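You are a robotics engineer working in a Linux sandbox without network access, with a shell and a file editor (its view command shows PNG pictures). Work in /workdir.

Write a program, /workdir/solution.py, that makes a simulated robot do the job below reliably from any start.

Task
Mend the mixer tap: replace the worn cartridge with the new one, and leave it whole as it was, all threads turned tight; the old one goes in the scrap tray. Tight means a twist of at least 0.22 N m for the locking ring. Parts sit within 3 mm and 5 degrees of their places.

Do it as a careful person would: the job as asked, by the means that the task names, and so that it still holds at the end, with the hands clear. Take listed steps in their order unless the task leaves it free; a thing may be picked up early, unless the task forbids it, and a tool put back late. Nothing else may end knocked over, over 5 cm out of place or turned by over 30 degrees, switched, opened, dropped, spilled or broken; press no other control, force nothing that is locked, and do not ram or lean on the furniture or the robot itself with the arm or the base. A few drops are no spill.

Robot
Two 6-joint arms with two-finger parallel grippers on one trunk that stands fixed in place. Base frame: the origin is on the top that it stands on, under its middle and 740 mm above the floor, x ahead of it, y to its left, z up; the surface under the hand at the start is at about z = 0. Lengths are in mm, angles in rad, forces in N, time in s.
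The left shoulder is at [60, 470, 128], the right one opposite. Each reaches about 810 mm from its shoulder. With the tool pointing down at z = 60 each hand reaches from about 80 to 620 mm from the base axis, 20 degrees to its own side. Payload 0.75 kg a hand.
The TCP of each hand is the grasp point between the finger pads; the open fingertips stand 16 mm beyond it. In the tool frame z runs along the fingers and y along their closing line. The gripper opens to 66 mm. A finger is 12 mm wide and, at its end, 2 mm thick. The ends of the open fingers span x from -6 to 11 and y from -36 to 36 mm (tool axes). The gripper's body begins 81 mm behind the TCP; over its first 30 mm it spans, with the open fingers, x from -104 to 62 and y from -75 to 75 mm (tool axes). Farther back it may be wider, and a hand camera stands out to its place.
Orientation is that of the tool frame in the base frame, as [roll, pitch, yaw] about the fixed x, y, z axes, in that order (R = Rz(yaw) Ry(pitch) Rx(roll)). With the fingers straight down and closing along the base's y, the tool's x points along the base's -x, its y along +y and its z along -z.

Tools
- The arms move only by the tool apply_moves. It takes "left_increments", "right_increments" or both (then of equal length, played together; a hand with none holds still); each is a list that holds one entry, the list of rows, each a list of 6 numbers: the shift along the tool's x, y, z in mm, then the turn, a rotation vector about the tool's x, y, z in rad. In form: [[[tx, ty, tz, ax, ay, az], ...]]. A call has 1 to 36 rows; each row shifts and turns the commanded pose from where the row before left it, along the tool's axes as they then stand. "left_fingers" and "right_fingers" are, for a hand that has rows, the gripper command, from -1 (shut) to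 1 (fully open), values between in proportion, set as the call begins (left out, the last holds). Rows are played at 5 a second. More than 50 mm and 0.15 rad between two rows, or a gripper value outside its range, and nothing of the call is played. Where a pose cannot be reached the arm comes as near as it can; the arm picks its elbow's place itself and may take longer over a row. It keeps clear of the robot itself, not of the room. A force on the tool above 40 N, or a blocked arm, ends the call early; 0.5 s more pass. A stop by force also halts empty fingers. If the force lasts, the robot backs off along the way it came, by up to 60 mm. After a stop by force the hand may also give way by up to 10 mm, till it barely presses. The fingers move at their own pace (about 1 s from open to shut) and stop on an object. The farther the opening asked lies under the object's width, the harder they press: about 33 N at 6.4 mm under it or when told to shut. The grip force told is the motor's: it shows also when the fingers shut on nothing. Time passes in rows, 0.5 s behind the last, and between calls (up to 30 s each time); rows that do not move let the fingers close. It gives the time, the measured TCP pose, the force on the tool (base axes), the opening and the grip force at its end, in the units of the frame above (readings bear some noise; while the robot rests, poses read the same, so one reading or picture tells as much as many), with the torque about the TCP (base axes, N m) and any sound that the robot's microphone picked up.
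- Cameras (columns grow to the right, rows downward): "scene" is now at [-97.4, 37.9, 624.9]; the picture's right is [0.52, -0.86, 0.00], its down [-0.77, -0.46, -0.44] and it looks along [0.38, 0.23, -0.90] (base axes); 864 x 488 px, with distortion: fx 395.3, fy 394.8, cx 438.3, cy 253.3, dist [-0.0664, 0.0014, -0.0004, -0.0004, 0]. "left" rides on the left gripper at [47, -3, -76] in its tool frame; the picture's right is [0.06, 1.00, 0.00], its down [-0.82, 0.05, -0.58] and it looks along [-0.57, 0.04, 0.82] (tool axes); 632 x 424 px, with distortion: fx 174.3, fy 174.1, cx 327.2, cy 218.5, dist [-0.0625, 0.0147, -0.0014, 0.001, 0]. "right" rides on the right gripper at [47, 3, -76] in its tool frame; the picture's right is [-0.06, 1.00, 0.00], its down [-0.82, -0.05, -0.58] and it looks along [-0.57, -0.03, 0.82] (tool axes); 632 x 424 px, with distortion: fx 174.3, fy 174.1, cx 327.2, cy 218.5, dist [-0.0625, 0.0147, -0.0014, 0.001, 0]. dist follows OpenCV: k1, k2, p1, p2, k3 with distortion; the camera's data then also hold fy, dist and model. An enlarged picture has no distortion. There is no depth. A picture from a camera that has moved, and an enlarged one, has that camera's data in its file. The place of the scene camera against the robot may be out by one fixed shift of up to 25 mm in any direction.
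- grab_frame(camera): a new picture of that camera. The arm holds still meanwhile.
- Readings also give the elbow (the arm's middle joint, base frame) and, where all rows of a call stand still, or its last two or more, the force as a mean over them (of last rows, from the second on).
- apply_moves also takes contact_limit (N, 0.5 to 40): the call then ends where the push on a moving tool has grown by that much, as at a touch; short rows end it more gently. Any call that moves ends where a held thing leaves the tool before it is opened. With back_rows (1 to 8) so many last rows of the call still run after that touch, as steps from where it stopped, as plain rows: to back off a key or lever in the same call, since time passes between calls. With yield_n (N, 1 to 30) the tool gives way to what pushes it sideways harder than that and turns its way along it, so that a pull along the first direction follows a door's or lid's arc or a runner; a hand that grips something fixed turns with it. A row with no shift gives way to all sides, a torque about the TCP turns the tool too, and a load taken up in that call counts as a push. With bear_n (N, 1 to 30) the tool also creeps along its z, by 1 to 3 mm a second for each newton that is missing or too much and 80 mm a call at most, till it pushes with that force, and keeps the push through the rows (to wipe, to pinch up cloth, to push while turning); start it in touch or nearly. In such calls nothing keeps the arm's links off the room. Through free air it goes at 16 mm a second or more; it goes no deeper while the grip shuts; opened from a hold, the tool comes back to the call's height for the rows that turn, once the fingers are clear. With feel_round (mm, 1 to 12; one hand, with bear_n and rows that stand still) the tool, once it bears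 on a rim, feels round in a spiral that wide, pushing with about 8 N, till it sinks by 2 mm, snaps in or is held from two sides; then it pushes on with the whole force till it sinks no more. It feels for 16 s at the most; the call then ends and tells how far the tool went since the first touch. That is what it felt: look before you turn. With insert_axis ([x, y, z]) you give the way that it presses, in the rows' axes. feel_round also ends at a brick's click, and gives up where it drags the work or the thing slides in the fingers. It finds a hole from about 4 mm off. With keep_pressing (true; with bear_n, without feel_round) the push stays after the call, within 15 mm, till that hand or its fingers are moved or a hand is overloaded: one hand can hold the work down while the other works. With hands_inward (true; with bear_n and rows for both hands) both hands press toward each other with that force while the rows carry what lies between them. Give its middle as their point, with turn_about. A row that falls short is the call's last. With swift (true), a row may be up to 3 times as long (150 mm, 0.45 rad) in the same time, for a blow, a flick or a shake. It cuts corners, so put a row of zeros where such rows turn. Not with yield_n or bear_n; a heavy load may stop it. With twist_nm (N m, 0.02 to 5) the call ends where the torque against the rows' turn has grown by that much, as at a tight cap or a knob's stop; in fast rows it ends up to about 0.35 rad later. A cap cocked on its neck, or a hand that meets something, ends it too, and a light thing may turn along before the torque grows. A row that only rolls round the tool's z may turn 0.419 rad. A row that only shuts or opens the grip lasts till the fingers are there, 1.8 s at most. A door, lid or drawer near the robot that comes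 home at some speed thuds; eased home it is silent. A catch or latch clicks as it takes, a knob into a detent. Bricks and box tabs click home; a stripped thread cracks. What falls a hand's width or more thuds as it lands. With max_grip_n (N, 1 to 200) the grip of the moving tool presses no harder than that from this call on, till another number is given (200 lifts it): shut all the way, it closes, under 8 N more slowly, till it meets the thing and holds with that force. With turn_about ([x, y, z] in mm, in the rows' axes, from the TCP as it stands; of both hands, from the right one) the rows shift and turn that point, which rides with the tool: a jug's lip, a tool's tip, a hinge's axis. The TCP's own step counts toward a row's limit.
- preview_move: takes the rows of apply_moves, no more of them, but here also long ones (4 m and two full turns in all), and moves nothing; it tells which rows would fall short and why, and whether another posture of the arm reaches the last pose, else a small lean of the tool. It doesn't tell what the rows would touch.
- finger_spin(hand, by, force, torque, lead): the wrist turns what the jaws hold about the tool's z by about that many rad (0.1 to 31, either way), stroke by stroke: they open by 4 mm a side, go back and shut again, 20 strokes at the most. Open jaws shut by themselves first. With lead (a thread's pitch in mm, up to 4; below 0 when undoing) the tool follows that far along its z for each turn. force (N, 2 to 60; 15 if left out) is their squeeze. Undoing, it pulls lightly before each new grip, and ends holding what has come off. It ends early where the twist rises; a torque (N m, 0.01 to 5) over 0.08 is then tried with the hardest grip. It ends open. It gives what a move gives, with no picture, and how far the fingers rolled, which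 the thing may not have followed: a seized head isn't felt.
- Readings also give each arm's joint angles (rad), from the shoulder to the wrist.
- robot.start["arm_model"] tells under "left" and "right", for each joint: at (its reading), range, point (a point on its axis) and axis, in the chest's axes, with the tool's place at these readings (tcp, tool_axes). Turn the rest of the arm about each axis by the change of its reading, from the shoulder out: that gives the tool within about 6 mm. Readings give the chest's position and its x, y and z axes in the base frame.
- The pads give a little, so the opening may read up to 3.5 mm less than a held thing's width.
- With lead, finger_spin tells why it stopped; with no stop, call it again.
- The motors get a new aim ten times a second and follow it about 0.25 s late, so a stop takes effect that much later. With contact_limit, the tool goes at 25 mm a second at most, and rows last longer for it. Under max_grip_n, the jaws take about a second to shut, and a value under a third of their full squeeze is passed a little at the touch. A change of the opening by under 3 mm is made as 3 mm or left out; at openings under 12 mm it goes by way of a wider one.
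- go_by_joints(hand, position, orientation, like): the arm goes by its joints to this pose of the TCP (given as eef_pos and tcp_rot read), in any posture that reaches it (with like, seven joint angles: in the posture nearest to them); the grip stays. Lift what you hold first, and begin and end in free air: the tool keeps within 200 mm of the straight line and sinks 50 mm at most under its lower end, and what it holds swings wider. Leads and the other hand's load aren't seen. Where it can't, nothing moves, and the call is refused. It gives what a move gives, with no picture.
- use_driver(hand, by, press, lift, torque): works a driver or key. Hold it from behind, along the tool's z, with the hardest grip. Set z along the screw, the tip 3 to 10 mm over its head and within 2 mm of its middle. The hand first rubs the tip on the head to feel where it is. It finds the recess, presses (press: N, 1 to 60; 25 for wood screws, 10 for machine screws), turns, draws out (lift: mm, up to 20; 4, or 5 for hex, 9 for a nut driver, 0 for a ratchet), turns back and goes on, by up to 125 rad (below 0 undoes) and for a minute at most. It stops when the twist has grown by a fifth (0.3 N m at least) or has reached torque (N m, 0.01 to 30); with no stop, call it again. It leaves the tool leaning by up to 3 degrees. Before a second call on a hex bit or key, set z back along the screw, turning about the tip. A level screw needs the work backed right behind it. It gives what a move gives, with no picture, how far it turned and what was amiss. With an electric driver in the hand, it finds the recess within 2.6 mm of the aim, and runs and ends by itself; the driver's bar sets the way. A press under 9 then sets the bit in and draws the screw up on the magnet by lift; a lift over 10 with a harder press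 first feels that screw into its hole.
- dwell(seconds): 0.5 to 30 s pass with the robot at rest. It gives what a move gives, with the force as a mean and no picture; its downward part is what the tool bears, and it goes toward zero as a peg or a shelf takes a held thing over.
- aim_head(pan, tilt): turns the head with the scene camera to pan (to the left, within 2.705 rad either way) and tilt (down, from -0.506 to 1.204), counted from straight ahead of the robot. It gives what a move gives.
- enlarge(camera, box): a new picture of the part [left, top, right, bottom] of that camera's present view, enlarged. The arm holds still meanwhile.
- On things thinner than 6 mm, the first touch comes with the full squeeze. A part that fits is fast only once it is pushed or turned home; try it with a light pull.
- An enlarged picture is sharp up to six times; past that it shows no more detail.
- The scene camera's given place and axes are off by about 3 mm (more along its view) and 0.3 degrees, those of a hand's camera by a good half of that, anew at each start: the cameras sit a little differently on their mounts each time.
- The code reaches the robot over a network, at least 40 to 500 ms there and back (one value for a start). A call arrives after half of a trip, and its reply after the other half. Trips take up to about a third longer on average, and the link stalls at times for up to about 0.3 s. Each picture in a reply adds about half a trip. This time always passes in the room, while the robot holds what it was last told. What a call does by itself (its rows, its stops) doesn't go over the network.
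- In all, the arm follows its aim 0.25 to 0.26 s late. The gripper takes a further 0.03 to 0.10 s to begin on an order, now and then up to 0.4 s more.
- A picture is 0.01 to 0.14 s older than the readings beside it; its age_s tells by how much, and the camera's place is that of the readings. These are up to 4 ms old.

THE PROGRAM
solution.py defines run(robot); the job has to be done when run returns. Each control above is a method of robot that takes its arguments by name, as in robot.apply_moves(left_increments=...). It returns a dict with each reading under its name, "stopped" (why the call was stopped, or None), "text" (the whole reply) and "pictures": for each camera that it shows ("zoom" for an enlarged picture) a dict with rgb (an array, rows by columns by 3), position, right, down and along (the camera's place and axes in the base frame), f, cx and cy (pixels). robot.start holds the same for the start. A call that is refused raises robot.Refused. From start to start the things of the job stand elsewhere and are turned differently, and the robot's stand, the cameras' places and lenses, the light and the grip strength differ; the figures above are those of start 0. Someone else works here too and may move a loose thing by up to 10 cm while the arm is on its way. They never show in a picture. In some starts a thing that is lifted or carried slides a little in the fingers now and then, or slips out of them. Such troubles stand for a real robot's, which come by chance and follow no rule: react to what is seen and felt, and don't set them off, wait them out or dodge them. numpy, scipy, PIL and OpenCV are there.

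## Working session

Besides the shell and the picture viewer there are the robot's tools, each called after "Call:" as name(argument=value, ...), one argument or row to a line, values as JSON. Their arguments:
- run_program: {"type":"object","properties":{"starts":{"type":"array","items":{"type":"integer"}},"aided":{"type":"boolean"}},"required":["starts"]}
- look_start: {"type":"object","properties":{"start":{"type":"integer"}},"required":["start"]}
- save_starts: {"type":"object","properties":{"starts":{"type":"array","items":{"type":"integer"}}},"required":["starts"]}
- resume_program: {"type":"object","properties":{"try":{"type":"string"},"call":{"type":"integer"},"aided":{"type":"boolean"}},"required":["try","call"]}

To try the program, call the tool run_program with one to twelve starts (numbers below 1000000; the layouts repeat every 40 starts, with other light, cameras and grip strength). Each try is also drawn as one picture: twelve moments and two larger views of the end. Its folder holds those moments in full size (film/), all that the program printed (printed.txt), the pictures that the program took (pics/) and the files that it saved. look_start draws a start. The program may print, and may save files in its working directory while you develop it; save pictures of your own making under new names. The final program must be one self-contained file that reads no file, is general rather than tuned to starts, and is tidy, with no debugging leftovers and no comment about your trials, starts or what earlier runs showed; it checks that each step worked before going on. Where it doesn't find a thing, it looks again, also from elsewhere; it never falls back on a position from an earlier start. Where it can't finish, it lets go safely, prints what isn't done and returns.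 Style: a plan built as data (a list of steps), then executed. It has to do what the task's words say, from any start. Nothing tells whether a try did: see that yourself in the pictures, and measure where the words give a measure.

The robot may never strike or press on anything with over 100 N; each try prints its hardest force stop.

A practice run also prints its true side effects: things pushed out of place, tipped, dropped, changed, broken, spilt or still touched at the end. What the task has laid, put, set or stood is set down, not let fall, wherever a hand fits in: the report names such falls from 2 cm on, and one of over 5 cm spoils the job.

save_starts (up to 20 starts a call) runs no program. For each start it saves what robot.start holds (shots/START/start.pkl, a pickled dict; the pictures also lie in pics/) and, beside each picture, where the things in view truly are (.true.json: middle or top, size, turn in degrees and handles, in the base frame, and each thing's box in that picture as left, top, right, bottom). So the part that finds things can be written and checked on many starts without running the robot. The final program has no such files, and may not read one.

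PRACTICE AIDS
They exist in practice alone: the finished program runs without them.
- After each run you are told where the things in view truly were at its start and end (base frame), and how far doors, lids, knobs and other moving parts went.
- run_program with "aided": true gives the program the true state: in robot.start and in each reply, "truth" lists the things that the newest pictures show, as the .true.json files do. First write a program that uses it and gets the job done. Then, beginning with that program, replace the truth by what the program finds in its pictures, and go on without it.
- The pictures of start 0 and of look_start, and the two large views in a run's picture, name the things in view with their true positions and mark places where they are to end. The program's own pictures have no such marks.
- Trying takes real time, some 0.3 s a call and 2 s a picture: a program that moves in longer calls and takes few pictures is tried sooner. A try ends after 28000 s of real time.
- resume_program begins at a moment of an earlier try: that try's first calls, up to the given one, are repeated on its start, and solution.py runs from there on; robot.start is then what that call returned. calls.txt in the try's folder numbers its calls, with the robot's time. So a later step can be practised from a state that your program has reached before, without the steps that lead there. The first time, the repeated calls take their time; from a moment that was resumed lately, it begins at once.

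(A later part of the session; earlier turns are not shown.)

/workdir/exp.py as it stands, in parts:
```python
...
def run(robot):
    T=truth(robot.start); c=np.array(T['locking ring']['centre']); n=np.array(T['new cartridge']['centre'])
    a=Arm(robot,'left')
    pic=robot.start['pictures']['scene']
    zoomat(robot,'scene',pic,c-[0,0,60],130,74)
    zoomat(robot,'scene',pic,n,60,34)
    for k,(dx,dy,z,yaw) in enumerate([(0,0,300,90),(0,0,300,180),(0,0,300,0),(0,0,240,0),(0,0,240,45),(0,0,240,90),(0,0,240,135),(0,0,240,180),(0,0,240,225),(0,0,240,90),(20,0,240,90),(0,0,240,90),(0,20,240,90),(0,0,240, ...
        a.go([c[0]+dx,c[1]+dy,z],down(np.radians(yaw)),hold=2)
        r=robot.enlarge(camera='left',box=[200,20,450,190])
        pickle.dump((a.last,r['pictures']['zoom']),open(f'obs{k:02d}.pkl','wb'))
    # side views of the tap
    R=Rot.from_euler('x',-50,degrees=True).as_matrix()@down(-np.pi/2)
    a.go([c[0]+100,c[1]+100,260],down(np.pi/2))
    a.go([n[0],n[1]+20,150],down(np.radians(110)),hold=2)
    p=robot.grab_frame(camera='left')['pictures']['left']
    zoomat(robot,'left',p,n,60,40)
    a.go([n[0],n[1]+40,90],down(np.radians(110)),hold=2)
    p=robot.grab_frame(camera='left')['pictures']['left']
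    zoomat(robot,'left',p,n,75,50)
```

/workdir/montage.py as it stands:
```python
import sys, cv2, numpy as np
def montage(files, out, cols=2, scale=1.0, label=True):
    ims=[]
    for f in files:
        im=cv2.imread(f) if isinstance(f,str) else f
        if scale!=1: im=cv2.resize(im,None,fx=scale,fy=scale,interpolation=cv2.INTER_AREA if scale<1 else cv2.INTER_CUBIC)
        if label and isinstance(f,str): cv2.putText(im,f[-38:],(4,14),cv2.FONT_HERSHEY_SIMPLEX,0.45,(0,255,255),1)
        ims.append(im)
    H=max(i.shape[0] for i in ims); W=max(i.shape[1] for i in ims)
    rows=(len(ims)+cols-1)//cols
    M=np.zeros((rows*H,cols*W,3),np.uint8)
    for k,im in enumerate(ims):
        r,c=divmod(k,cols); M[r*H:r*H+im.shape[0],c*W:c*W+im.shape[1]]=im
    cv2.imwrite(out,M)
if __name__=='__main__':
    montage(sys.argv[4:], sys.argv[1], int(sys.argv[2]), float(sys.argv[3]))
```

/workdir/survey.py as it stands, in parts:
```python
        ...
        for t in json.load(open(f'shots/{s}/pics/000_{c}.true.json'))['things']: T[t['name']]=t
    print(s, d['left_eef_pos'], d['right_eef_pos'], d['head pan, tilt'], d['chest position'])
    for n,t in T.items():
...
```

Call:
run_program(
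  starts=[1],
  aided=true,
)

```text
start 1: the program ran to its end; ended at 56 s after 41 calls; force stops 0; side effects: none; picture: runs/005_start1/film.png
truly, at the start (base frame, mm): new cartridge middle [260.0, -45.0, 34.0], turned 21.0 degrees; locking ring middle [130.0, 130.0, 141.0], turned 90.0 degrees; tap lever middle [130.0, 92.0, 177.0], turned 90.0 degrees; tray top [115.0, -262.0, 4.0], turned 89.0 degrees; shelf stud box middle [340.0, -520.0, 14.0], turned 8.0 degrees; scrap tray middle [115.0, -262.0, 13.0], turned 89.0 degrees
truly, at the end (base frame, mm): new cartridge middle [260.0, -45.0, 34.0], turned 21.0 degrees; locking ring middle [130.0, 130.0, 141.0], turned 90.0 degrees; tap lever middle [130.0, 92.0, 177.0], turned 90.0 degrees; tray top [115.0, -262.0, 4.0], turned 89.0 degrees; scrap tray middle [115.0, -262.0, 13.0], turned 89.0 degrees; shelf stud box middle [340.0, -520.0, 14.0], turned 8.0 degrees
None []
 t 9.0 cmd [130. 130. 300.] err [-0.1 -2.4 -5.2] rot [ 0.78 -0.29 -0.32] F [ 0.7 -6.1  0.2] T [-0.32  0.   -0.07] w 66.0 0.0 stop None []
 t 15.9 cmd [130. 130. 300.] err [-0.7 -1.6 -4.3] rot [0.84 0.   0.  ] F [-0.5 -2.5 -2.3] T [-0.15 -0.06  0.  ] w 66.0 0.0 stop None []
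 t 17.9 cmd [130. 130. 240.] err [ 0.5 -1.9 -4.3] rot [ 0.78 -0.23  0.  ] F [  3.  -13.2   6.3] T [0.32 0.12 0.03] w 66.0 0.0 stop None []
 t 20.8 cmd [130. 130. 240.] err [ 0.3 -2.2 -4.6] rot [ 0.71 -0.18 -0.08] F [ 1.4 -5.9  0.5] T [-0.16 -0.05 -0.02] w 66.0 0.1 stop None []
 t 23.6 cmd [130. 130. 240.] err [ 0.2 -2.  -4.5] rot [ 0.57 -0.21 -0.1 ] F [ 2.1 -7.4 -0.1] T [-0.15 -0.06 -0.04] w 66.0 0.1 stop None []
 t 26.5 cmd [130. 130. 240.] err [ 0.2 -1.8 -4.2] rot [ 0.63 -0.23 -0.3 ] F [-0.5 -1.  -3.6] T [-0.23 -0.11 -0.05] w 66.0 0.1 stop None []
 t 29.4 cmd [130. 130. 240.] err [ 0.2 -1.5 -3.9] rot [ 0.61 -0.17 -0.09] F [ 1.7 -6.7  1.6] T [-0.18 -0.04 -0.06] w 66.0 0.0 stop None []
 t 32.3 cmd [130. 130. 240.] err [-0.1 -1.3 -3.7] rot [ 0.67 -0.22 -0.22] F [ 0.8 -3.6  0.1] T [ 0.11 -0.01 -0.01] w 66.0 0.1 stop None []
 t 37.8 cmd [130. 130. 240.] err [-0.3 -1.2 -3.6] rot [ 0.52 -0.09  0.01] F [ 0.7 -5.6  0.5] T [-0.14 -0.09  0.04] w 66.0 0.1 stop None []
 t 39.5 cmd [150. 130. 240.] err [-1.   1.8 -1.3] rot [ 0.23 -0.09  0.01] F [-3.5  9.  -8.4] T [-0.26 -0.15  0.05] w 66.0 0.0 stop None []
 t 41.2 cmd [130. 130. 240.] err [ 1.4 -2.1 -1.4] rot [ 0.11 -0.09 -0.1 ] F [ 3.6 -9.5  5.3] T [-0.07  0.06 -0.05] w 66.0 0.1 stop None []
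 t 42.9 cmd [130. 150. 240.] err [-1.2 -3.3 -3.1] rot [0.8  0.02 0.01] F [  1.6 -13.8   5.9] T [0.34 0.11 0.07] w 66.0 0.1 stop None []
 t 44.6 cmd [130. 130. 240.] err [-0.4  3.2  1. ] rot [-0.17 -0.21 -0.1 ] F [-0.5 12.1 -8.2] T [-0.29  0.03 -0.04] w 66.0 0.0 stop None []
 t 46.2 cmd [130. 110. 240.] err [0.1 3.  1.2] rot [-0.17 -0.21 -0.1 ] F [-0.8 12.6 -8.5] T [-0.34 -0.01 -0.04] w 66.0 0.1 stop None []
 t 47.9 cmd [130. 130. 240.] err [-1.4 -3.2 -5.2] rot [0.86 0.03 0.01] F [  2.7 -14.5   6.5] T [0.28 0.08 0.04] w 66.0 0.1 stop None []
 t 50.0 cmd [230. 230. 260.] err [ 0.7 -5.5 -1.6] rot [ 0.11  0.09 -0.1 ] F [  6.4 -10.3   5.3] T [-0.23 -0.22  0.04] w 66.0 0.1 stop None []
 t 53.2 cmd [260. -25. 150.] err [1.1 2.5 1. ] rot [-0.18 -0.16 -0.22] F [-9.  24.4 -7.9] T [-0.25 -0.17 -0.05] w 66.0 0.1 stop None []
 t 55.7 cmd [260.  -5.  90.] err [ -1.5  -0.2 -14.7] rot [ 1.41  0.48 -0.11] F [  8.2 -21.2   0.7] T [0.32 0.03 0.  ] w 66.0 0.1 stop None []
```

```bash
cd /workdir; d=$(ls -d runs/* | tail -1); cat $d/printed.txt; ls $d $d/pics | head -80
```

```text
 t 4.7 cmd [130. 130. 300.] err [ 0.1 -3.3 -4.6] rot [ 0.8  -0.2   0.41] F [  3.2 -13.6   9.1] T [0.32 0.14 0.01] w 66.0 0.0 stop None []
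 t 9.0 cmd [130. 130. 300.] err [-0.1 -2.4 -5.2] rot [ 0.78 -0.29 -0.32] F [ 0.7 -6.1  0.2] T [-0.32  0.   -0.07] w 66.0 0.0 stop None []
 t 15.9 cmd [130. 130. 300.] err [-0.7 -1.6 -4.3] rot [0.84 0.   0.  ] F [-0.5 -2.5 -2.3] T [-0.15 -0.06  0.  ] w 66.0 0.0 stop None []
 t 17.9 cmd [130. 130. 240.] err [ 0.5 -1.9 -4.3] rot [ 0.78 -0.23  0.  ] F [  3.  -13.2   6.3] T [0.32 0.12 0.03] w 66.0 0.0 stop None []
 t 20.8 cmd [130. 130. 240.] err [ 0.3 -2.2 -4.6] rot [ 0.71 -0.18 -0.08] F [ 1.4 -5.9  0.5] T [-0.16 -0.05 -0.02] w 66.0 0.1 stop None []
 t 23.6 cmd [130. 130. 240.] err [ 0.2 -2.  -4.5] rot [ 0.57 -0.21 -0.1 ] F [ 2.1 -7.4 -0.1] T [-0.15 -0.06 -0.04] w 66.0 0.1 stop None []
 t 26.5 cmd [130. 130. 240.] err [ 0.2 -1.8 -4.2] rot [ 0.63 -0.23 -0.3 ] F [-0.5 -1.  -3.6] T [-0.23 -0.11 -0.05] w 66.0 0.1 stop None []
 t 29.4 cmd [130. 130. 240.] err [ 0.2 -1.5 -3.9] rot [ 0.61 -0.17 -0.09] F [ 1.7 -6.7  1.6] T [-0.18 -0.04 -0.06] w 66.0 0.0 stop None []
 t 32.3 cmd [130. 130. 240.] err [-0.1 -1.3 -3.7] rot [ 0.67 -0.22 -0.22] F [ 0.8 -3.6  0.1] T [ 0.11 -0.01 -0.01] w 66.0 0.1 stop None []
 t 37.8 cmd [130. 130. 240.] err [-0.3 -1.2 -3.6] rot [ 0.52 -0.09  0.01] F [ 0.7 -5.6  0.5] T [-0.14 -0.09  0.04] w 66.0 0.1 stop None []
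 t 39.5 cmd [150. 130. 240.] err [-1.   1.8 -1.3] rot [ 0.23 -0.09  0.01] F [-3.5  9.  -8.4] T [-0.26 -0.15  0.05] w 66.0 0.0 stop None []
 t 41.2 cmd [130. 130. 240.] err [ 1.4 -2.1 -1.4] rot [ 0.11 -0.09 -0.1 ] F [ 3.6 -9.5  5.3] T [-0.07  0.06 -0.05] w 66.0 0.1 stop None []
 t 42.9 cmd [130. 150. 240.] err [-1.2 -3.3 -3.1] rot [0.8  0.02 0.01] F [  1.6 -13.8   5.9] T [0.34 0.11 0.07] w 66.0 0.1 stop None []
 t 44.6 cmd [130. 130. 240.] err [-0.4  3.2  1. ] rot [-0.17 -0.21 -0.1 ] F [-0.5 12.1 -8.2] T [-0.29  0.03 -0.04] w 66.0 0.0 stop None []
 t 46.2 cmd [130. 110. 240.] err [0.1 3.  1.2] rot [-0.17 -0.21 -0.1 ] F [-0.8 12.6 -8.5] T [-0.34 -0.01 -0.04] w 66.0 0.1 stop None []
 t 47.9 cmd [130. 130. 240.] err [-1.4 -3.2 -5.2] rot [0.86 0.03 0.01] F [  2.7 -14.5   6.5] T [0.28 0.08 0.04] w 66.0 0.1 stop None []
 t 50.0 cmd [230. 230. 260.] err [ 0.7 -5.5 -1.6] rot [ 0.11  0.09 -0.1 ] F [  6.4 -10.3   5.3] T [-0.23 -0.22  0.04] w 66.0 0.1 stop None []
 t 53.2 cmd [260. -25. 150.] err [1.1 2.5 1. ] rot [-0.18 -0.16 -0.22] F [-9.  24.4 -7.9] T [-0.25 -0.17 -0.05] w 66.0 0.1 stop None []
 t 55.7 cmd [260.  -5.  90.] err [ -1.5  -0.2 -14.7] rot [ 1.41  0.48 -0.11] F [  8.2 -21.2   0.7] T [0.32 0.03 0.  ] w 66.0 0.1 stop None []
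runs/005_start1:
calls.txt
film
film.png
obs00.pkl
obs01.pkl
obs02.pkl
obs03.pkl
obs04.pkl
obs05.pkl
obs06.pkl
obs07.pkl
obs08.pkl
obs09.pkl
obs10.pkl
obs11.pkl
obs12.pkl
obs13.pkl
obs14.pkl
obs15.pkl
pics
printed.txt
solution.py

runs/005_start1/pics:
000_left.json
000_left.png
000_right.json
000_right.png
000_scene.json
000_scene.png
001_zoom.json
001_zoom.png
002_zoom.json
002_zoom.png
004_zoom.json
004_zoom.png
007_zoom.json
007_zoom.png
010_zoom.json
010_zoom.png
012_zoom.json
012_zoom.png
014_zoom.json
014_zoom.png
017_zoom.json
017_zoom.png
020_zoom.json
020_zoom.png
022_zoom.json
022_zoom.png
025_zoom.json
025_zoom.png
028_zoom.json
028_zoom.png
030_zoom.json
030_zoom.png
032_zoom.json
032_zoom.png
035_zoom.json
035_zoom.png
037_zoom.json
037_zoom.png
039_zoom.json
039_zoom.png
042_zoom.json
042_zoom.png
046_left.json
046_left.png
047_zoom.json
047_zoom.png
049_left.json
049_left.png
050_zoom.json
050_zoom.png
```

```bash
cd /workdir; d=runs/005_start1/pics; python3 montage.py v/a.png 2 1 $d/001_zoom.png $d/002_zoom.png $d/047_zoom.png $d/050_zoom.png; python3 montage.py v/b.png 3 1 $d/{004,007,010,012,014,017,020,022,025}_zoom.png
```

```text
(no output)
```

View /workdir/v/a.png

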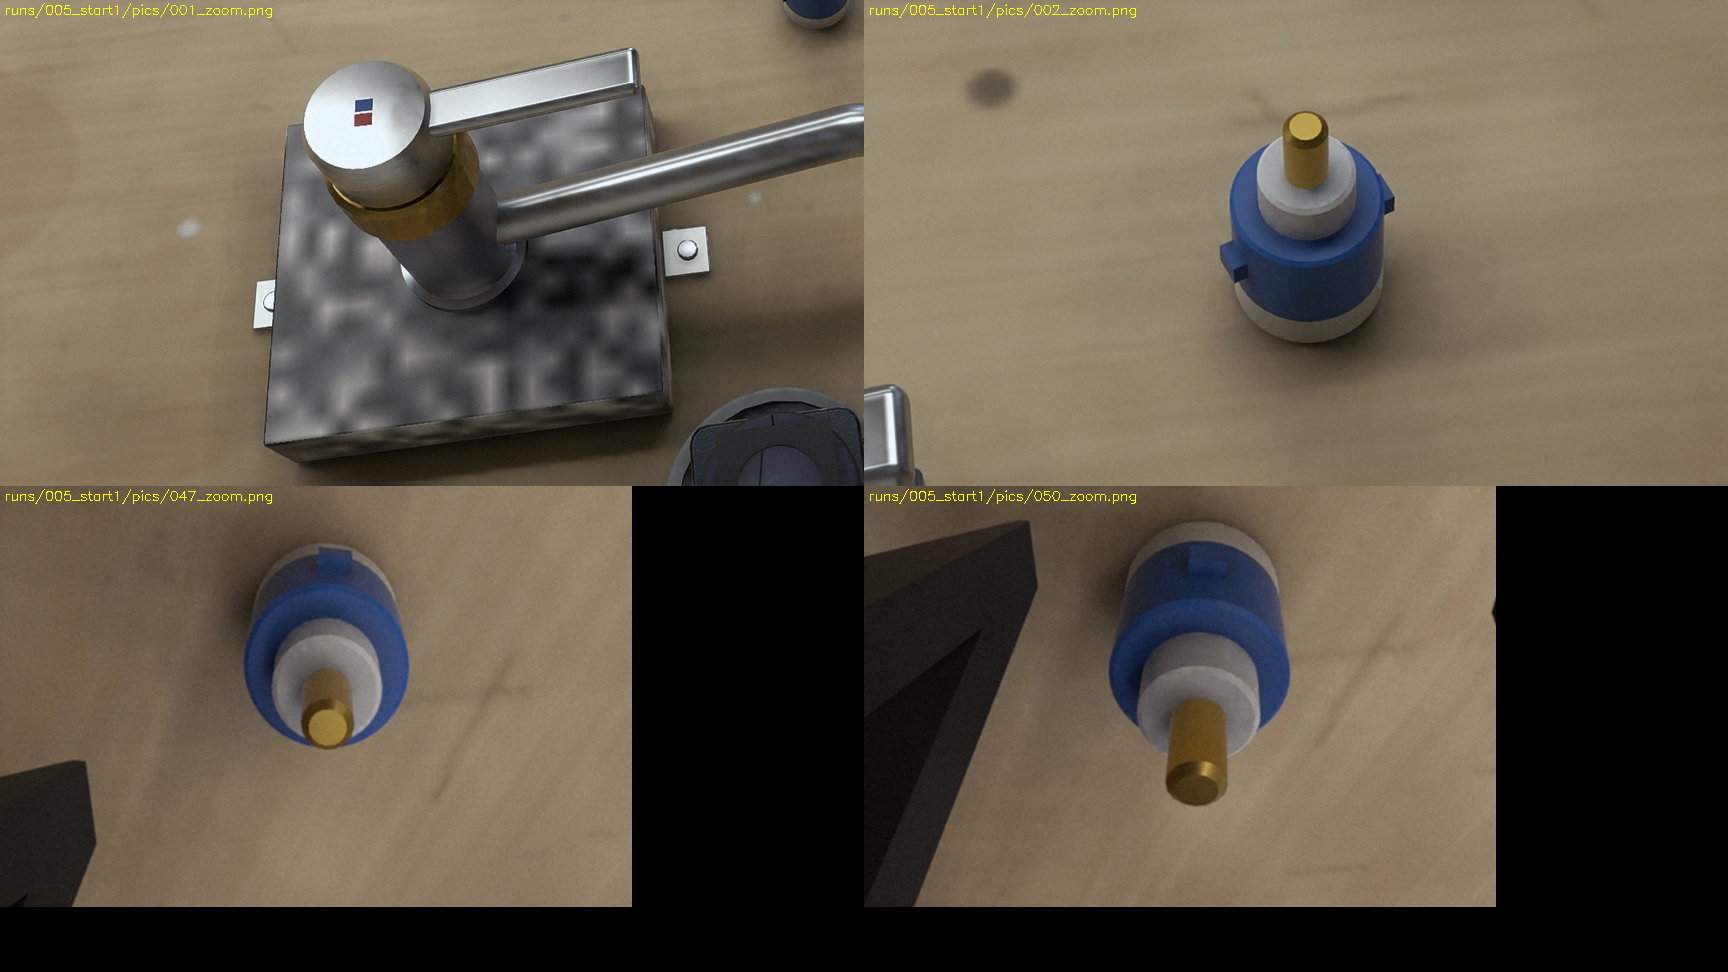

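View /workdir/v/b.png

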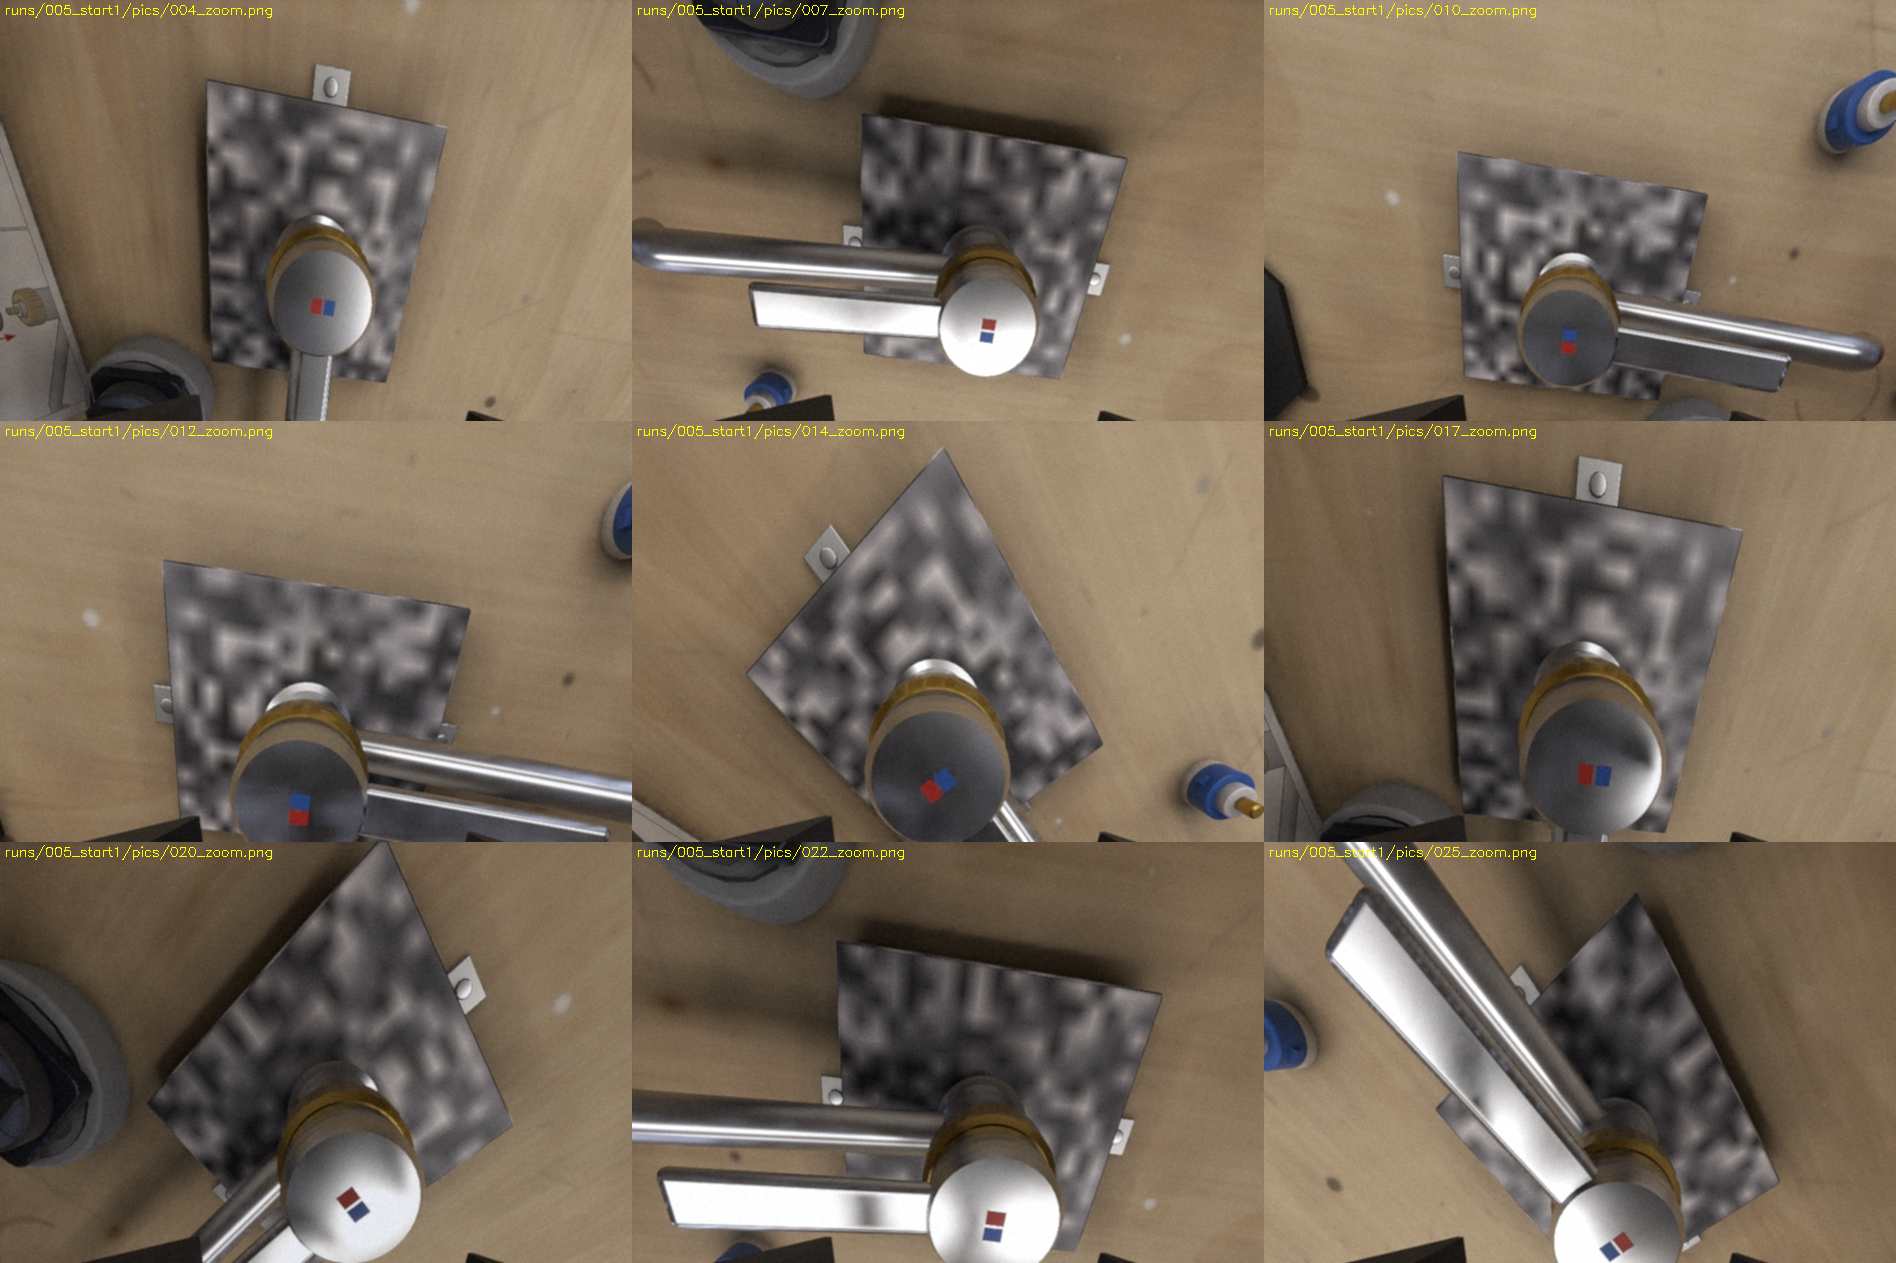

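```bash
cd /workdir; cat > dev.py <<'EOF'
import numpy as np, cv2, json, pickle, glob
from scipy.spatial.transform import Rotation as Rot
np.set_printoptions(precision=2, suppress=True, linewidth=170)
def load(path):
    path=path.replace('.png','').replace('.json','')
    d=json.load(open(path+'.json'))
    for k in ('position','right','down','along'): d[k]=np.array(d[k],float)
    d['rgb']=cv2.imread(path+'.png')[:,:,::-1].copy()
    return d
def camR(p): 
    R=np.c_[p['right'],p['down'],p['along']]; u,s,vt=np.linalg.svd(R); return u@vt
def proj(pic,P,R=None,t=None):
    R=camR(pic) if R is None else R; t=pic['position'] if t is None else t
    Q=(np.atleast_2d(P)-t)@R
    x=Q[:,0]/Q[:,2]; y=Q[:,1]/Q[:,2]
    if 'dist' in pic:
        k1,k2,p1,p2,k3=pic['dist']; r2=x*x+y*y; g=1+k1*r2+k2*r2*r2
        x,y=x*g+2*p1*x*y+p2*(r2+2*x*x), y*g+p1*(r2+2*y*y)+2*p2*x*y
    return np.c_[pic['cx']+pic['f']*x,pic['cy']+pic.get('fy',pic['f'])*y]
EOF
cat > g1.py <<'EOF'
from dev import *
from scipy.optimize import least_squares
d='runs/005_start1/pics/'
# base frame: tap at (130,130); spout to -y. corners named by (sx,sy)
obs={'001_zoom':{(1,1):(288,127),(-1,-1):(662,397),(-1,1):(264,442),(-1,1,0):(299,462),(-1,-1,0):(672,412),'m':(363.5,112)},
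'004_zoom':{(-1,1):(206,80),(1,1):(447,127),(1,-1):(386,382),(-1,-1):(212,360),'m':(323,307)},
'007_zoom':{(-1,-1):(231,112),(-1,1):(495,158),(1,1):(428,378),(1,-1):(232,352),'m':(356,331)},
'010_zoom':{(1,1):(193,151),(1,-1):(443,194),(-1,-1):(395,400),(-1,1):(201,377),'m':(305,341)}}
pics={k:load(d+k) for k in obs}
def res(x):
    W,L,H,ox,oy=x[:5]; r=[]
    for i,(k,o) in enumerate(obs.items()):
        p=pics[k]; v=x[5+6*i:11+6*i]; R=Rot.from_rotvec(np.radians(v[:3])).as_matrix()@camR(p); t=p['position']+v[3:]
        for n,uv in o.items():
            P=[130,130,200] if n=='m' else [130+ox+n[0]*W/2,130+oy+n[1]*L/2,H if len(n)==2 else 0]
            r+=list(proj(p,P,R,t)[0]-uv)
        r+=list(v[:3]/(0.3 if i==0 else 10))+list(v[3:]/(20 if i==0 else 30))
    return r
s=least_squares(res,np.r_[120,150,30,0,0,np.zeros(24)])
print(s.x[:5]); print(s.x[5:].reshape(-1,6)); print(s.fun)
EOF
python3 g1.py
```

```text
[153.66 174.18  41.5   -0.63   0.74]
[[ -0.21   0.27   0.64  -8.49  -3.72  14.99]
 [ -1.28  -2.3    3.99  -8.71  -3.78  16.47]
 [ -1.34  -2.34   4.22  -4.23 -12.41  16.37]
 [ -1.3   -2.51   3.93  -1.29   0.8   19.1 ]]
[ 0.68 -0.74 -0.31 -3.19  1.    2.42 -0.64 -0.17 -0.53  1.85 -0.16 -0.15 -0.71  0.89  2.13 -0.42 -0.19  0.75  0.48 -0.63 -0.51  0.06 -0.13 -0.16  0.42  0.87 -0.16  0.05
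 -0.13 -0.23  0.4  -0.29 -0.13  0.55 -0.33 -0.03  0.09  0.18  0.03  0.05  0.26 -0.14  0.01 -0.05 -0.13 -0.23  0.42 -0.14 -0.41  0.55 -0.12  0.77  0.58 -0.45 -0.4   0.19
 -0.43 -0.58  0.13 -0.02 -0.13 -0.25  0.39 -0.04  0.03  0.64]
```

```bash
cd /workdir; cat > g2.py <<'EOF'
from dev import *
from scipy.optimize import least_squares
from scipy.ndimage import map_coordinates, gaussian_filter1d
import sys
d='runs/005_start1/'
def edges(pic,R,t,W,L,H,rng):
    im=pic['rgb'].astype(np.float32)
    c=cv2.GaussianBlur(im[...,0]-1.03*im[...,2],(0,0),0.7); g=cv2.GaussianBlur(im.mean(2),(0,0),0.7)
    C=np.array([[1,1],[-1,1],[-1,-1],[1,-1]])*[W/2,L/2]
    out=[]
    for k in range(4):
        a,b=C[k],C[(k+1)%4]; s=np.linspace(0.03,0.97,60)[:,None]
        P=np.c_[a+(b-a)*s+[130,130],np.full(60,H)]
        uv=proj(pic,P,R,t); dd=uv[-1]-uv[0]; dd/=np.linalg.norm(dd); n=np.array([dd[1],-dd[0]])
        if n@(uv[30]-proj(pic,[130,130,H],R,t)[0])<0: n=-n
        o=np.arange(-rng-6,rng+6.01,0.5)
        X=uv[:,None,:]+o[None,:,None]*n
        pr=sum(map_coordinates(c,[X[...,1]+j*dd[1],X[...,0]+j*dd[0]],order=1,cval=np.nan) for j in (-1.5,-.5,.5,1.5))/4
        for i in range(60):
            p=pr[i]
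            if np.isnan(p).any(): continue
            gp=gaussian_filter1d(p,2.5,order=1); j=12+np.argmax(gp[12:-12])
            lo=p[j-12:j-6].mean(); hi=p[j+7:j+13].mean()
            if hi-lo<12 or abs(lo)>0.35*hi: continue
            fr=np.clip((p[j-6:j+7]-lo)/(hi-lo),-.2,1.2); e=o[j+6]+0.25-fr.sum()*0.5
            out.append((k,*(uv[i]+e*n)))
    return np.array(out)
def lineres(pic,R,t,W,L,H,E):
    C=np.c_[np.array([[1,1],[-1,1],[-1,-1],[1,-1]])*[W/2,L/2]+130,np.full(4,H)]
    u=proj(pic,C,R,t); k=E[:,0].astype(int); a=u[k]; b=u[(k+1)%4]; dd=(b-a)/np.linalg.norm(b-a,axis=1)[:,None]
    q=E[:,1:]-a; return q[:,0]*dd[:,1]-q[:,1]*dd[:,0]
def marker(pic):
    im=pic['rgb'].astype(np.float32); r,g,b=im[...,0],im[...,1],im[...,2]
    red=(r>1.7*g)&(r>1.7*b)&(r>60); n,l,st,ce=cv2.connectedComponentsWithStats(red.astype(np.uint8)); k=1+np.argmax(st[1:,4]); cr=ce[k]
    blue=(b>1.5*r)&(b>60); yy,xx=np.indices(r.shape); blue&=np.hypot(xx-cr[0],yy-cr[1])<35
    return (cr+[xx[blue].mean(),yy[blue].mean()])/2
if __name__=='__main__':
  data=[]
  W,L,H=150,170,40
  for k in range(16):
    rd,pic=pickle.load(open(d+f'obs{k:02d}.pkl','rb'))
    def pose(v): return Rot.from_rotvec(np.radians(v[:3])).as_matrix()@camR(pic), pic['position']+v[3:]
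    v=np.array([-1.3,-2.3,4,-5,-5,8.])
    for rng in (25,8,3):
        E=edges(pic,*pose(v),W,L,H,rng)
        s=least_squares(lambda v:lineres(pic,*pose(v),W,L,H,E),v,loss='cauchy',f_scale=rng/6); v=s.x
    m=marker(pic); R,t=pose(v)
    tp=np.array(rd['left_eef_pos']); dR=Rot.from_rotvec(np.radians(v[:3])).as_matrix()
    print(k,np.bincount(E[:,0].astype(int)),v,'tcp err',dR@(tp-pic['position'])+t-tp,np.median(abs(s.fun)).round(2),m-proj(pic,[130,130,200],R,t)[0])
    data.append((pic,E,m,v))
  def res(x):
    r=[]
    for i,(pic,E,m,v) in enumerate(data):
        v=x[2+6*i:8+6*i]; R=Rot.from_rotvec(np.radians(v[:3])).as_matrix()@camR(pic); t=pic['position']+v[3:]
        r+=list(lineres(pic,R,t,x[0],170,x[1],E))+list(5*(m-proj(pic,[130,130,200],R,t)[0]))
    return np.array(r)
  s=least_squares(res,np.r_[150,40,np.concatenate([q[3] for q in data])],loss='cauchy',f_scale=0.7); print(s.x[:2]); print(s.x[2:].reshape(-1,6))
EOF
python3 g2.py
```

```text
0 [51 55 44 60] [-2.38 -2.47  4.   -8.49  1.46  2.02] tcp err [-2.06 -1.14  4.24] 0.24 [  0.79 -12.16]
1 [51 33 30 60] [-1.68 -2.74  3.97 -4.94 -9.81  2.91] tcp err [-1.75 -8.54  5.13] 0.23 [ 0.65 -7.88]
2 [52 52 33 60] [-1.58 -2.73  4.03 -3.36  1.68  6.64] tcp err [ 0.53 -3.5   4.66] 0.18 [-0.22 -3.61]
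3 [50  6 25 60] [-1.31 -2.75  3.5  -2.85 -0.57  6.79] tcp err [ 1.04 -4.96  4.8 ] 0.15 [ 3.45 -7.57]
4 [51 42 25 60] [-1.64 -3.24  3.41 -9.75  0.21  4.98] tcp err [-3.33 -3.55  4.49] 0.15 [-6.72 -6.06]
5 [51 54 35 60] [-1.45 -1.79  3.61 -4.54 -4.04  2.95] tcp err [ 0.7  -5.54  4.31] 0.23 [ 7.18 -9.78]
6 [50 17 25 23] [-1.2  -2.49  3.52 -7.13 -9.92  2.46] tcp err [-2.07 -9.12  4.75] 0.15 [-4.29 -8.48]
7 [51 13 27 28] [  0.17  -2.49   3.48  -3.36 -19.33   1.52] tcp err [ -0.48 -16.1    3.69] 0.27 [-19.11 -14.47]
8 [33 43 29 43] [-1.8  -2.11  3.5   2.91 -8.2   5.19] tcp err [ 3.47 -8.57  5.25] 0.24 [-2.06 -7.16]
9 [51 55 34 60] [-1.35 -1.47  3.68 -2.74 -4.58  2.91] tcp err [ 2.15 -5.96  4.16] 0.2 [10.71 -8.74]
10 [51 60 30 60] [-1.72 -2.52  3.56 -7.42 -1.93  2.17] tcp err [-1.23 -3.72  3.88] 0.25 [  4.25 -15.25]
11 [51 58 42 60] [-1.96 -2.61  3.51 -8.71 -1.43  2.7 ] tcp err [-2.45 -3.56  4.62] 0.23 [ -0.99 -15.34]
12 [51 52  0 55] [-1.12 -1.37  3.64 -1.91 -5.34  2.95] tcp err [ 2.79 -6.46  3.97] 0.16 [11.55 -9.88]
13 [51 55 38 60] [-1.27 -1.28  3.74 -1.57 -4.98  3.11] tcp err [ 3.15 -6.22  4.29] 0.21 [11.69 -8.2 ]
14 [41 54 41 60] [-1.74 -2.24  3.62 -7.47 -3.17  3.06] tcp err [-1.58 -5.01  4.75] 0.24 [ 1.52 -9.68]
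15 [51 55 31 60] [-1.2  -1.42  3.68 -2.59 -5.04  2.87] tcp err [ 2.18 -6.26  3.95] 0.18 [11.6  -6.98]
[150.59  48.76]
[[ -1.5   -2.62   4.01  -9.28  -3.98  12.2 ]
 [ -1.44  -3.03   3.95  -6.74 -11.43  11.83]
 [ -1.52  -2.56   4.05  -2.2    1.29  15.9 ]
 [ -0.95  -2.59   3.54  -1.72  -2.48  15.56]
 [ -1.54  -2.6    3.5   -6.34  -0.27  14.13]
 [ -1.5   -2.63   3.51  -8.84  -4.04  12.32]
 [ -1.08  -2.92   3.44  -9.43 -10.61  11.28]
 [  0.49  -2.65   3.41  -4.32 -21.05  10.  ]
 [ -1.7   -2.9    3.51  -1.24  -8.83  13.95]
 [ -1.49  -2.64   3.54  -8.78  -4.19  12.26]
 [ -1.3   -2.73   3.55  -8.39  -4.19  12.21]
 [ -1.49  -2.62   3.53  -8.7   -3.94  12.51]
 [ -1.42  -2.69   3.53  -8.76  -4.16  12.16]
 [ -1.51  -2.58   3.6   -8.4   -4.1   12.43]
 [ -1.54  -2.57   3.59  -9.13  -4.36  12.37]
 [ -1.47  -2.68   3.51  -9.13  -4.    12.13]]
```

```bash
cd /workdir; cat > base.py <<'EOF'
import numpy as np, cv2, pickle, time
from scipy.spatial.transform import Rotation as Rot
np.set_printoptions(precision=2, suppress=True, linewidth=200)
def rpy(a): return Rot.from_euler('xyz', a).as_matrix()
def rv(v): return Rot.from_rotvec(v).as_matrix()
def lg(R): return Rot.from_matrix(R).as_rotvec()
def down(yaw):
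    c,s=np.cos(yaw),np.sin(yaw)
    return np.array([[c,s,0],[s,-c,0],[0,0,-1.0]])
J6=[0,1,3,4,5,6]
class Kin:
    def __init__(s,start,side):
        m=start['arm_model'][side]; o=np.array([0,0,128.0])
        s.at=np.array(m['at'])[J6]; s.pt=np.array(m['point'])[J6]+o; s.ax=np.array(m['axis'])[J6]; s.ax/=np.linalg.norm(s.ax,axis=1)[:,None]
        s.lim=np.array(m['range'])[J6]; s.p0=np.array(m['tcp'])+o; u,_,vt=np.linalg.svd(np.array(m['tool_axes']).T); s.R0=u@vt
    def fk(s,q):
        R=np.eye(3); t=np.zeros(3); A=[]; P=[]
        for i in range(6):
            A.append(R@s.ax[i]); P.append(R@s.pt[i]+t)
            Q=rv(s.ax[i]*(q[i]-s.at[i])); t=t+R@(s.pt[i]-Q@s.pt[i]); R=R@Q
        p=R@s.p0+t; A=np.array(A)
        return p,R@s.R0,np.vstack([np.cross(A,p-np.array(P)).T,A.T])
    def ik(s,p,R,q):
        q=np.array(q,float)
        for i in range(30):
            p1,R1,J=s.fk(q); e=np.r_[p-p1,lg(R@R1.T)]
            if np.abs(e[:3]).max()<1e-3 and np.abs(e[3:]).max()<1e-5: break
            d=np.linalg.solve(J,e); q+=d/max(1,np.abs(d).max()/0.4)
        return q
class Arm:
    def __init__(s, robot, side, model=None):
        s.r=robot; s.side=side; s.k=Kin(model or robot.start,side); s.take(robot.start); s.cp=s.p.copy(); s.cR=s.R.copy(); s.qprev=s.q.copy()
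    def take(s, r):
        s.last=r; s.p=np.array(r[s.side+'_eef_pos'],float); s.R=rpy(r[s.side+'_tcp_rot'])
        s.F=np.array(r[s.side+'_force']); s.T=np.array(r[s.side+'_torque']); s.w=r[s.side+'_gripper_width']; s.qr=np.array(r[s.side+'_joint angles'])[J6]
        s.q=s.k.ik(s.p,s.R,s.qr)
    def rows(s, p, R, step=30, turn=0.12, hold=0):
        d=np.array(p,float)-s.cp; w=lg(s.cR.T@R)
        n=max(1,int(np.ceil(max(np.linalg.norm(d)/step,np.linalg.norm(w)/turn))))
        out=[]; Rk=s.cR.copy()
        for k in range(n):
            out.append([float(x) for x in (*(Rk.T@d/n), *(w/n))]); Rk=Rk@rv(w/n)
        return out+[[0.0]*6]*hold
    def go(s,p,R=None,step=30,turn=0.12,hold=0,fingers=None,tag='',**kw):
        R=s.cR if R is None else R
        rows=s.rows(p,R,step,turn,hold)
        if fingers is not None: kw[s.side+'_fingers']=fingers
        for k in range(0,len(rows),36):
            r=s.r.apply_moves(**{s.side+'_increments':[rows[k:k+36]]},**kw)
            s.take(r)
        s.cp=np.array(p,float); s.cR=R
        if tag is not None: s.show(tag)
        return r
    def show(s,tag=''):
        r=s.last; qc=s.k.ik(s.cp,s.cR,s.q)
        print(f'{tag:8s}',r['clock'],'p',s.p,'err',s.p-s.cp,'dq',np.round(1000*(s.q-s.qprev),1),'lag',np.round(1000*(qc-s.q),1),'F',s.F,'T',s.T,'w',s.w,r[s.side+'_gripper_force'],r['stopped'] or '')
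        s.qprev=s.q.copy()
def truth(r):
    return {t['name']:t for t in r.get('truth',[])}
def proj(pic,P):
    P=np.atleast_2d(P)-pic['position']
    x=P@pic['right']/(P@pic['along']); y=P@pic['down']/(P@pic['along'])
    if 'dist' in pic:
        k1,k2,p1,p2,k3=pic['dist']; r2=x*x+y*y; g=1+k1*r2+k2*r2*r2
        x,y=x*g+2*p1*x*y+p2*(r2+2*x*x), y*g+p1*(r2+2*y*y)+2*p2*x*y
    return np.c_[pic['cx']+pic['f']*x,pic['cy']+pic.get('fy',pic['f'])*y]
def zoomat(robot,cam,pic,P,hw,hh):
    u,v=proj(pic,P)[0]
    return robot.enlarge(camera=cam,box=[int(u-hw),int(v-hh),int(u+hw),int(v+hh)])
EOF
cat > exp.py <<'EOF'
def run(robot):
    T=truth(robot.start); c=np.array(T['locking ring']['centre'])
    a=Arm(robot,'left'); print(a.q,a.qr)
    a.go([c[0]-30,c[1]+30,330],down(np.pi/2),hold=2)
    for pos in ([c[0],c[1],228],[200,150,228],[120,250,120]):
        a.go([pos[0],pos[1],228],hold=2)
        a.go(pos,hold=2); q0=a.k.ik(a.cp,a.cR,a.q); print('q',q0,a.q,a.qr)
        for sg in (1,-1,1,-1):
            for k in (0.01,0.02,0.03,0.04):
                p,R,_=a.k.fk(q0+sg*k*np.array([1,-.7,.5,1,.5,1])); a.go(p,R,tag=f'{sg*k}')
            a.go(a.cp,hold=4,tag='still')
            print('q',np.round(a.q,4).tolist(),a.qr.tolist())
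EOF
cat base.py exp.py > solution.py
```

```text
(no output)
```

Call:
run_program(
  starts=[10],
  aided=true,
)

```text
start 10: the program ran to its end; ended at 82 s after 67 calls; force stops 0; side effects: none; picture: runs/006_start10/film.png
truly, at the start (base frame, mm): new cartridge middle [191.0, 194.0, 34.0], turned 179.0 degrees; locking ring middle [220.0, 20.0, 141.0], turned -90.0 degrees; tap lever middle [220.0, 58.0, 177.0], turned -90.0 degrees; tray top [331.0, 407.0, 4.0], turned -59.0 degrees; scrap tray middle [331.0, 407.0, 13.0], turned -59.0 degrees
truly, at the end (base frame, mm): new cartridge middle [191.0, 194.0, 34.0], turned 179.0 degrees; locking ring middle [220.0, 20.0, 141.0], turned -90.0 degrees; tap lever middle [220.0, 58.0, 177.0], turned -90.0 degrees; tray top [331.0, 407.0, 4.0], turned -59.0 degrees; scrap tray middle [331.0, 407.0, 13.0], turned -59.0 degrees; leaflet middle [519.0, 76.0, 133.0], turned -76.0 degrees
6   5.5  -3.6  -7.8  -4.2 -13.4] lag [ -8.7   4.3 -12.3   7.4  -6.5 -12.8] F [-3.8  9.5 -3.5] T [0.26 0.17 0.11] w 65.9 0.0 
still    70.6 p [137.7 248.2 118.1] err [-0.4   3.95 -1.78] dq [-4.9  2.4 -3.8  0.1  0.8 -5. ] lag [-3.8  1.9 -8.6  7.3 -7.3 -7.8] F [-2.3  9.1 -2.1] T [0.21 0.14 0.13] w 65.9 0.1 
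q [1.3409, -0.3424, 2.3044, -0.1366, 1.1787, -0.1888] [1.342, -0.344, 2.306, -0.136, 1.178, -0.188]
0.01     71.6 p [118.6 248.6 119. ] err [ 3.05 -2.98 -1.04] dq [50.6 -8.7  1.4 38.8 23.6 53.6] lag [ -4.4 -24.3  15.1  18.5  -5.8 -11.4] F [  2.7 -10.3   0.4] T [-0.27 -0.12 -0.1 ] w 65.9 0.0 
0.02     72.5 p [113.9 251.8 118. ] err [ 2.78 -1.42 -2.08] dq [  9.8 -13.1  13.8  10.   -0.5   8.3] lag [ -4.2 -18.2   6.3  18.5  -0.3  -9.8] F [ 2.7 -9.9  2.6] T [ 0.18 -0.03 -0.01] w 65.9 0.0 
0.03     73.4 p [108.6 253.3 117.1] err [ 1.87 -1.61 -3.03] dq [14.1 -6.8  8.2 10.  -0.  14.6] lag [ -8.3 -18.5   3.   18.5   4.7 -14.3] F [ 3.7 -9.8  1.4] T [ 0.12 -0.09 -0.08] w 65.9 0.1 
0.04     74.5 p [104.1 254.9 117.2] err [ 1.73 -1.76 -2.98] dq [12.  -5.2  3.5  8.6  6.7 13.6] lag [-10.3 -20.2   4.5  19.9   3.  -17.9] F [ 3.5 -9.8  1.3] T [-0.22 -0.11 -0.06] w 65.9 0.1 
still    76.2 p [103.6 256.4 116.5] err [ 1.23 -0.26 -3.68] dq [-2.2 -3.6  5.2  4.1 -0.4 -3.6] lag [ -8.1 -16.7  -0.7  15.8   3.4 -14.3] F [ 0.4 -9.8  2.4] T [ 0.24 -0.08  0.01] w 65.9 0.0 
q [1.4252, -0.3798, 2.3366, -0.065, 1.2081, -0.1022] [1.426, -0.379, 2.335, -0.065, 1.208, -0.103]
-0.01    77.3 p [123.  252.2 116.7] err [-1.48  3.72 -3.26] dq [-48.5  17.4 -12.8 -42.1 -20.8 -50.1] lag [ -9.6   0.9 -13.    7.9  -0.8 -14.2] F [-2.7  9.  -2.9] T [0.2  0.14 0.02] w 65.9 0.1 
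-0.02    78.3 p [127.7 251.  116.8] err [-1.3   3.99 -3.13] dq [-10.5   6.2  -4.7 -11.1  -4.1 -15.1] lag [ -9.1   1.6 -13.2   9.   -1.7  -9.1] F [-3.4  8.6 -3.5] T [0.25 0.15 0.07] w 65.9 0.1 
-0.03    79.2 p [131.7 249.4 116.8] err [-1.84  3.8  -3.1 ] dq [-8.8  7.7 -5.7 -8.7 -4.1 -3.3] lag [-10.3   1.  -12.5   7.6  -2.6 -15.8] F [-3.8  9.7 -2.7] T [0.26 0.15 0.08] w 65.9 0.2 
-0.04    80.1 p [136.7 247.6 117.6] err [-1.4   3.35 -2.28] dq [-12.3   8.6  -9.3  -9.   -1.2 -17.1] lag [-8.  -0.6 -8.1  6.6 -6.5 -8.8] F [-3.4 10.2 -2.9] T [0.22 0.14 0.11] w 65.9 0.1 
still    81.8 p [137.  247.  118.1] err [-1.1   2.75 -1.78] dq [-1.1  0.2 -2.   0.5 -0.3 -1.2] lag [-6.9 -0.8 -6.1  6.1 -6.2 -7.5] F [-3.7  8.4 -2.4] T [0.18 0.14 0.1 ] w 65.9 0.0 
q [1.344, -0.3397, 2.302, -0.1353, 1.1776, -0.189] [1.344, -0.34, 2.302, -0.134, 1.178, -0.19]
```

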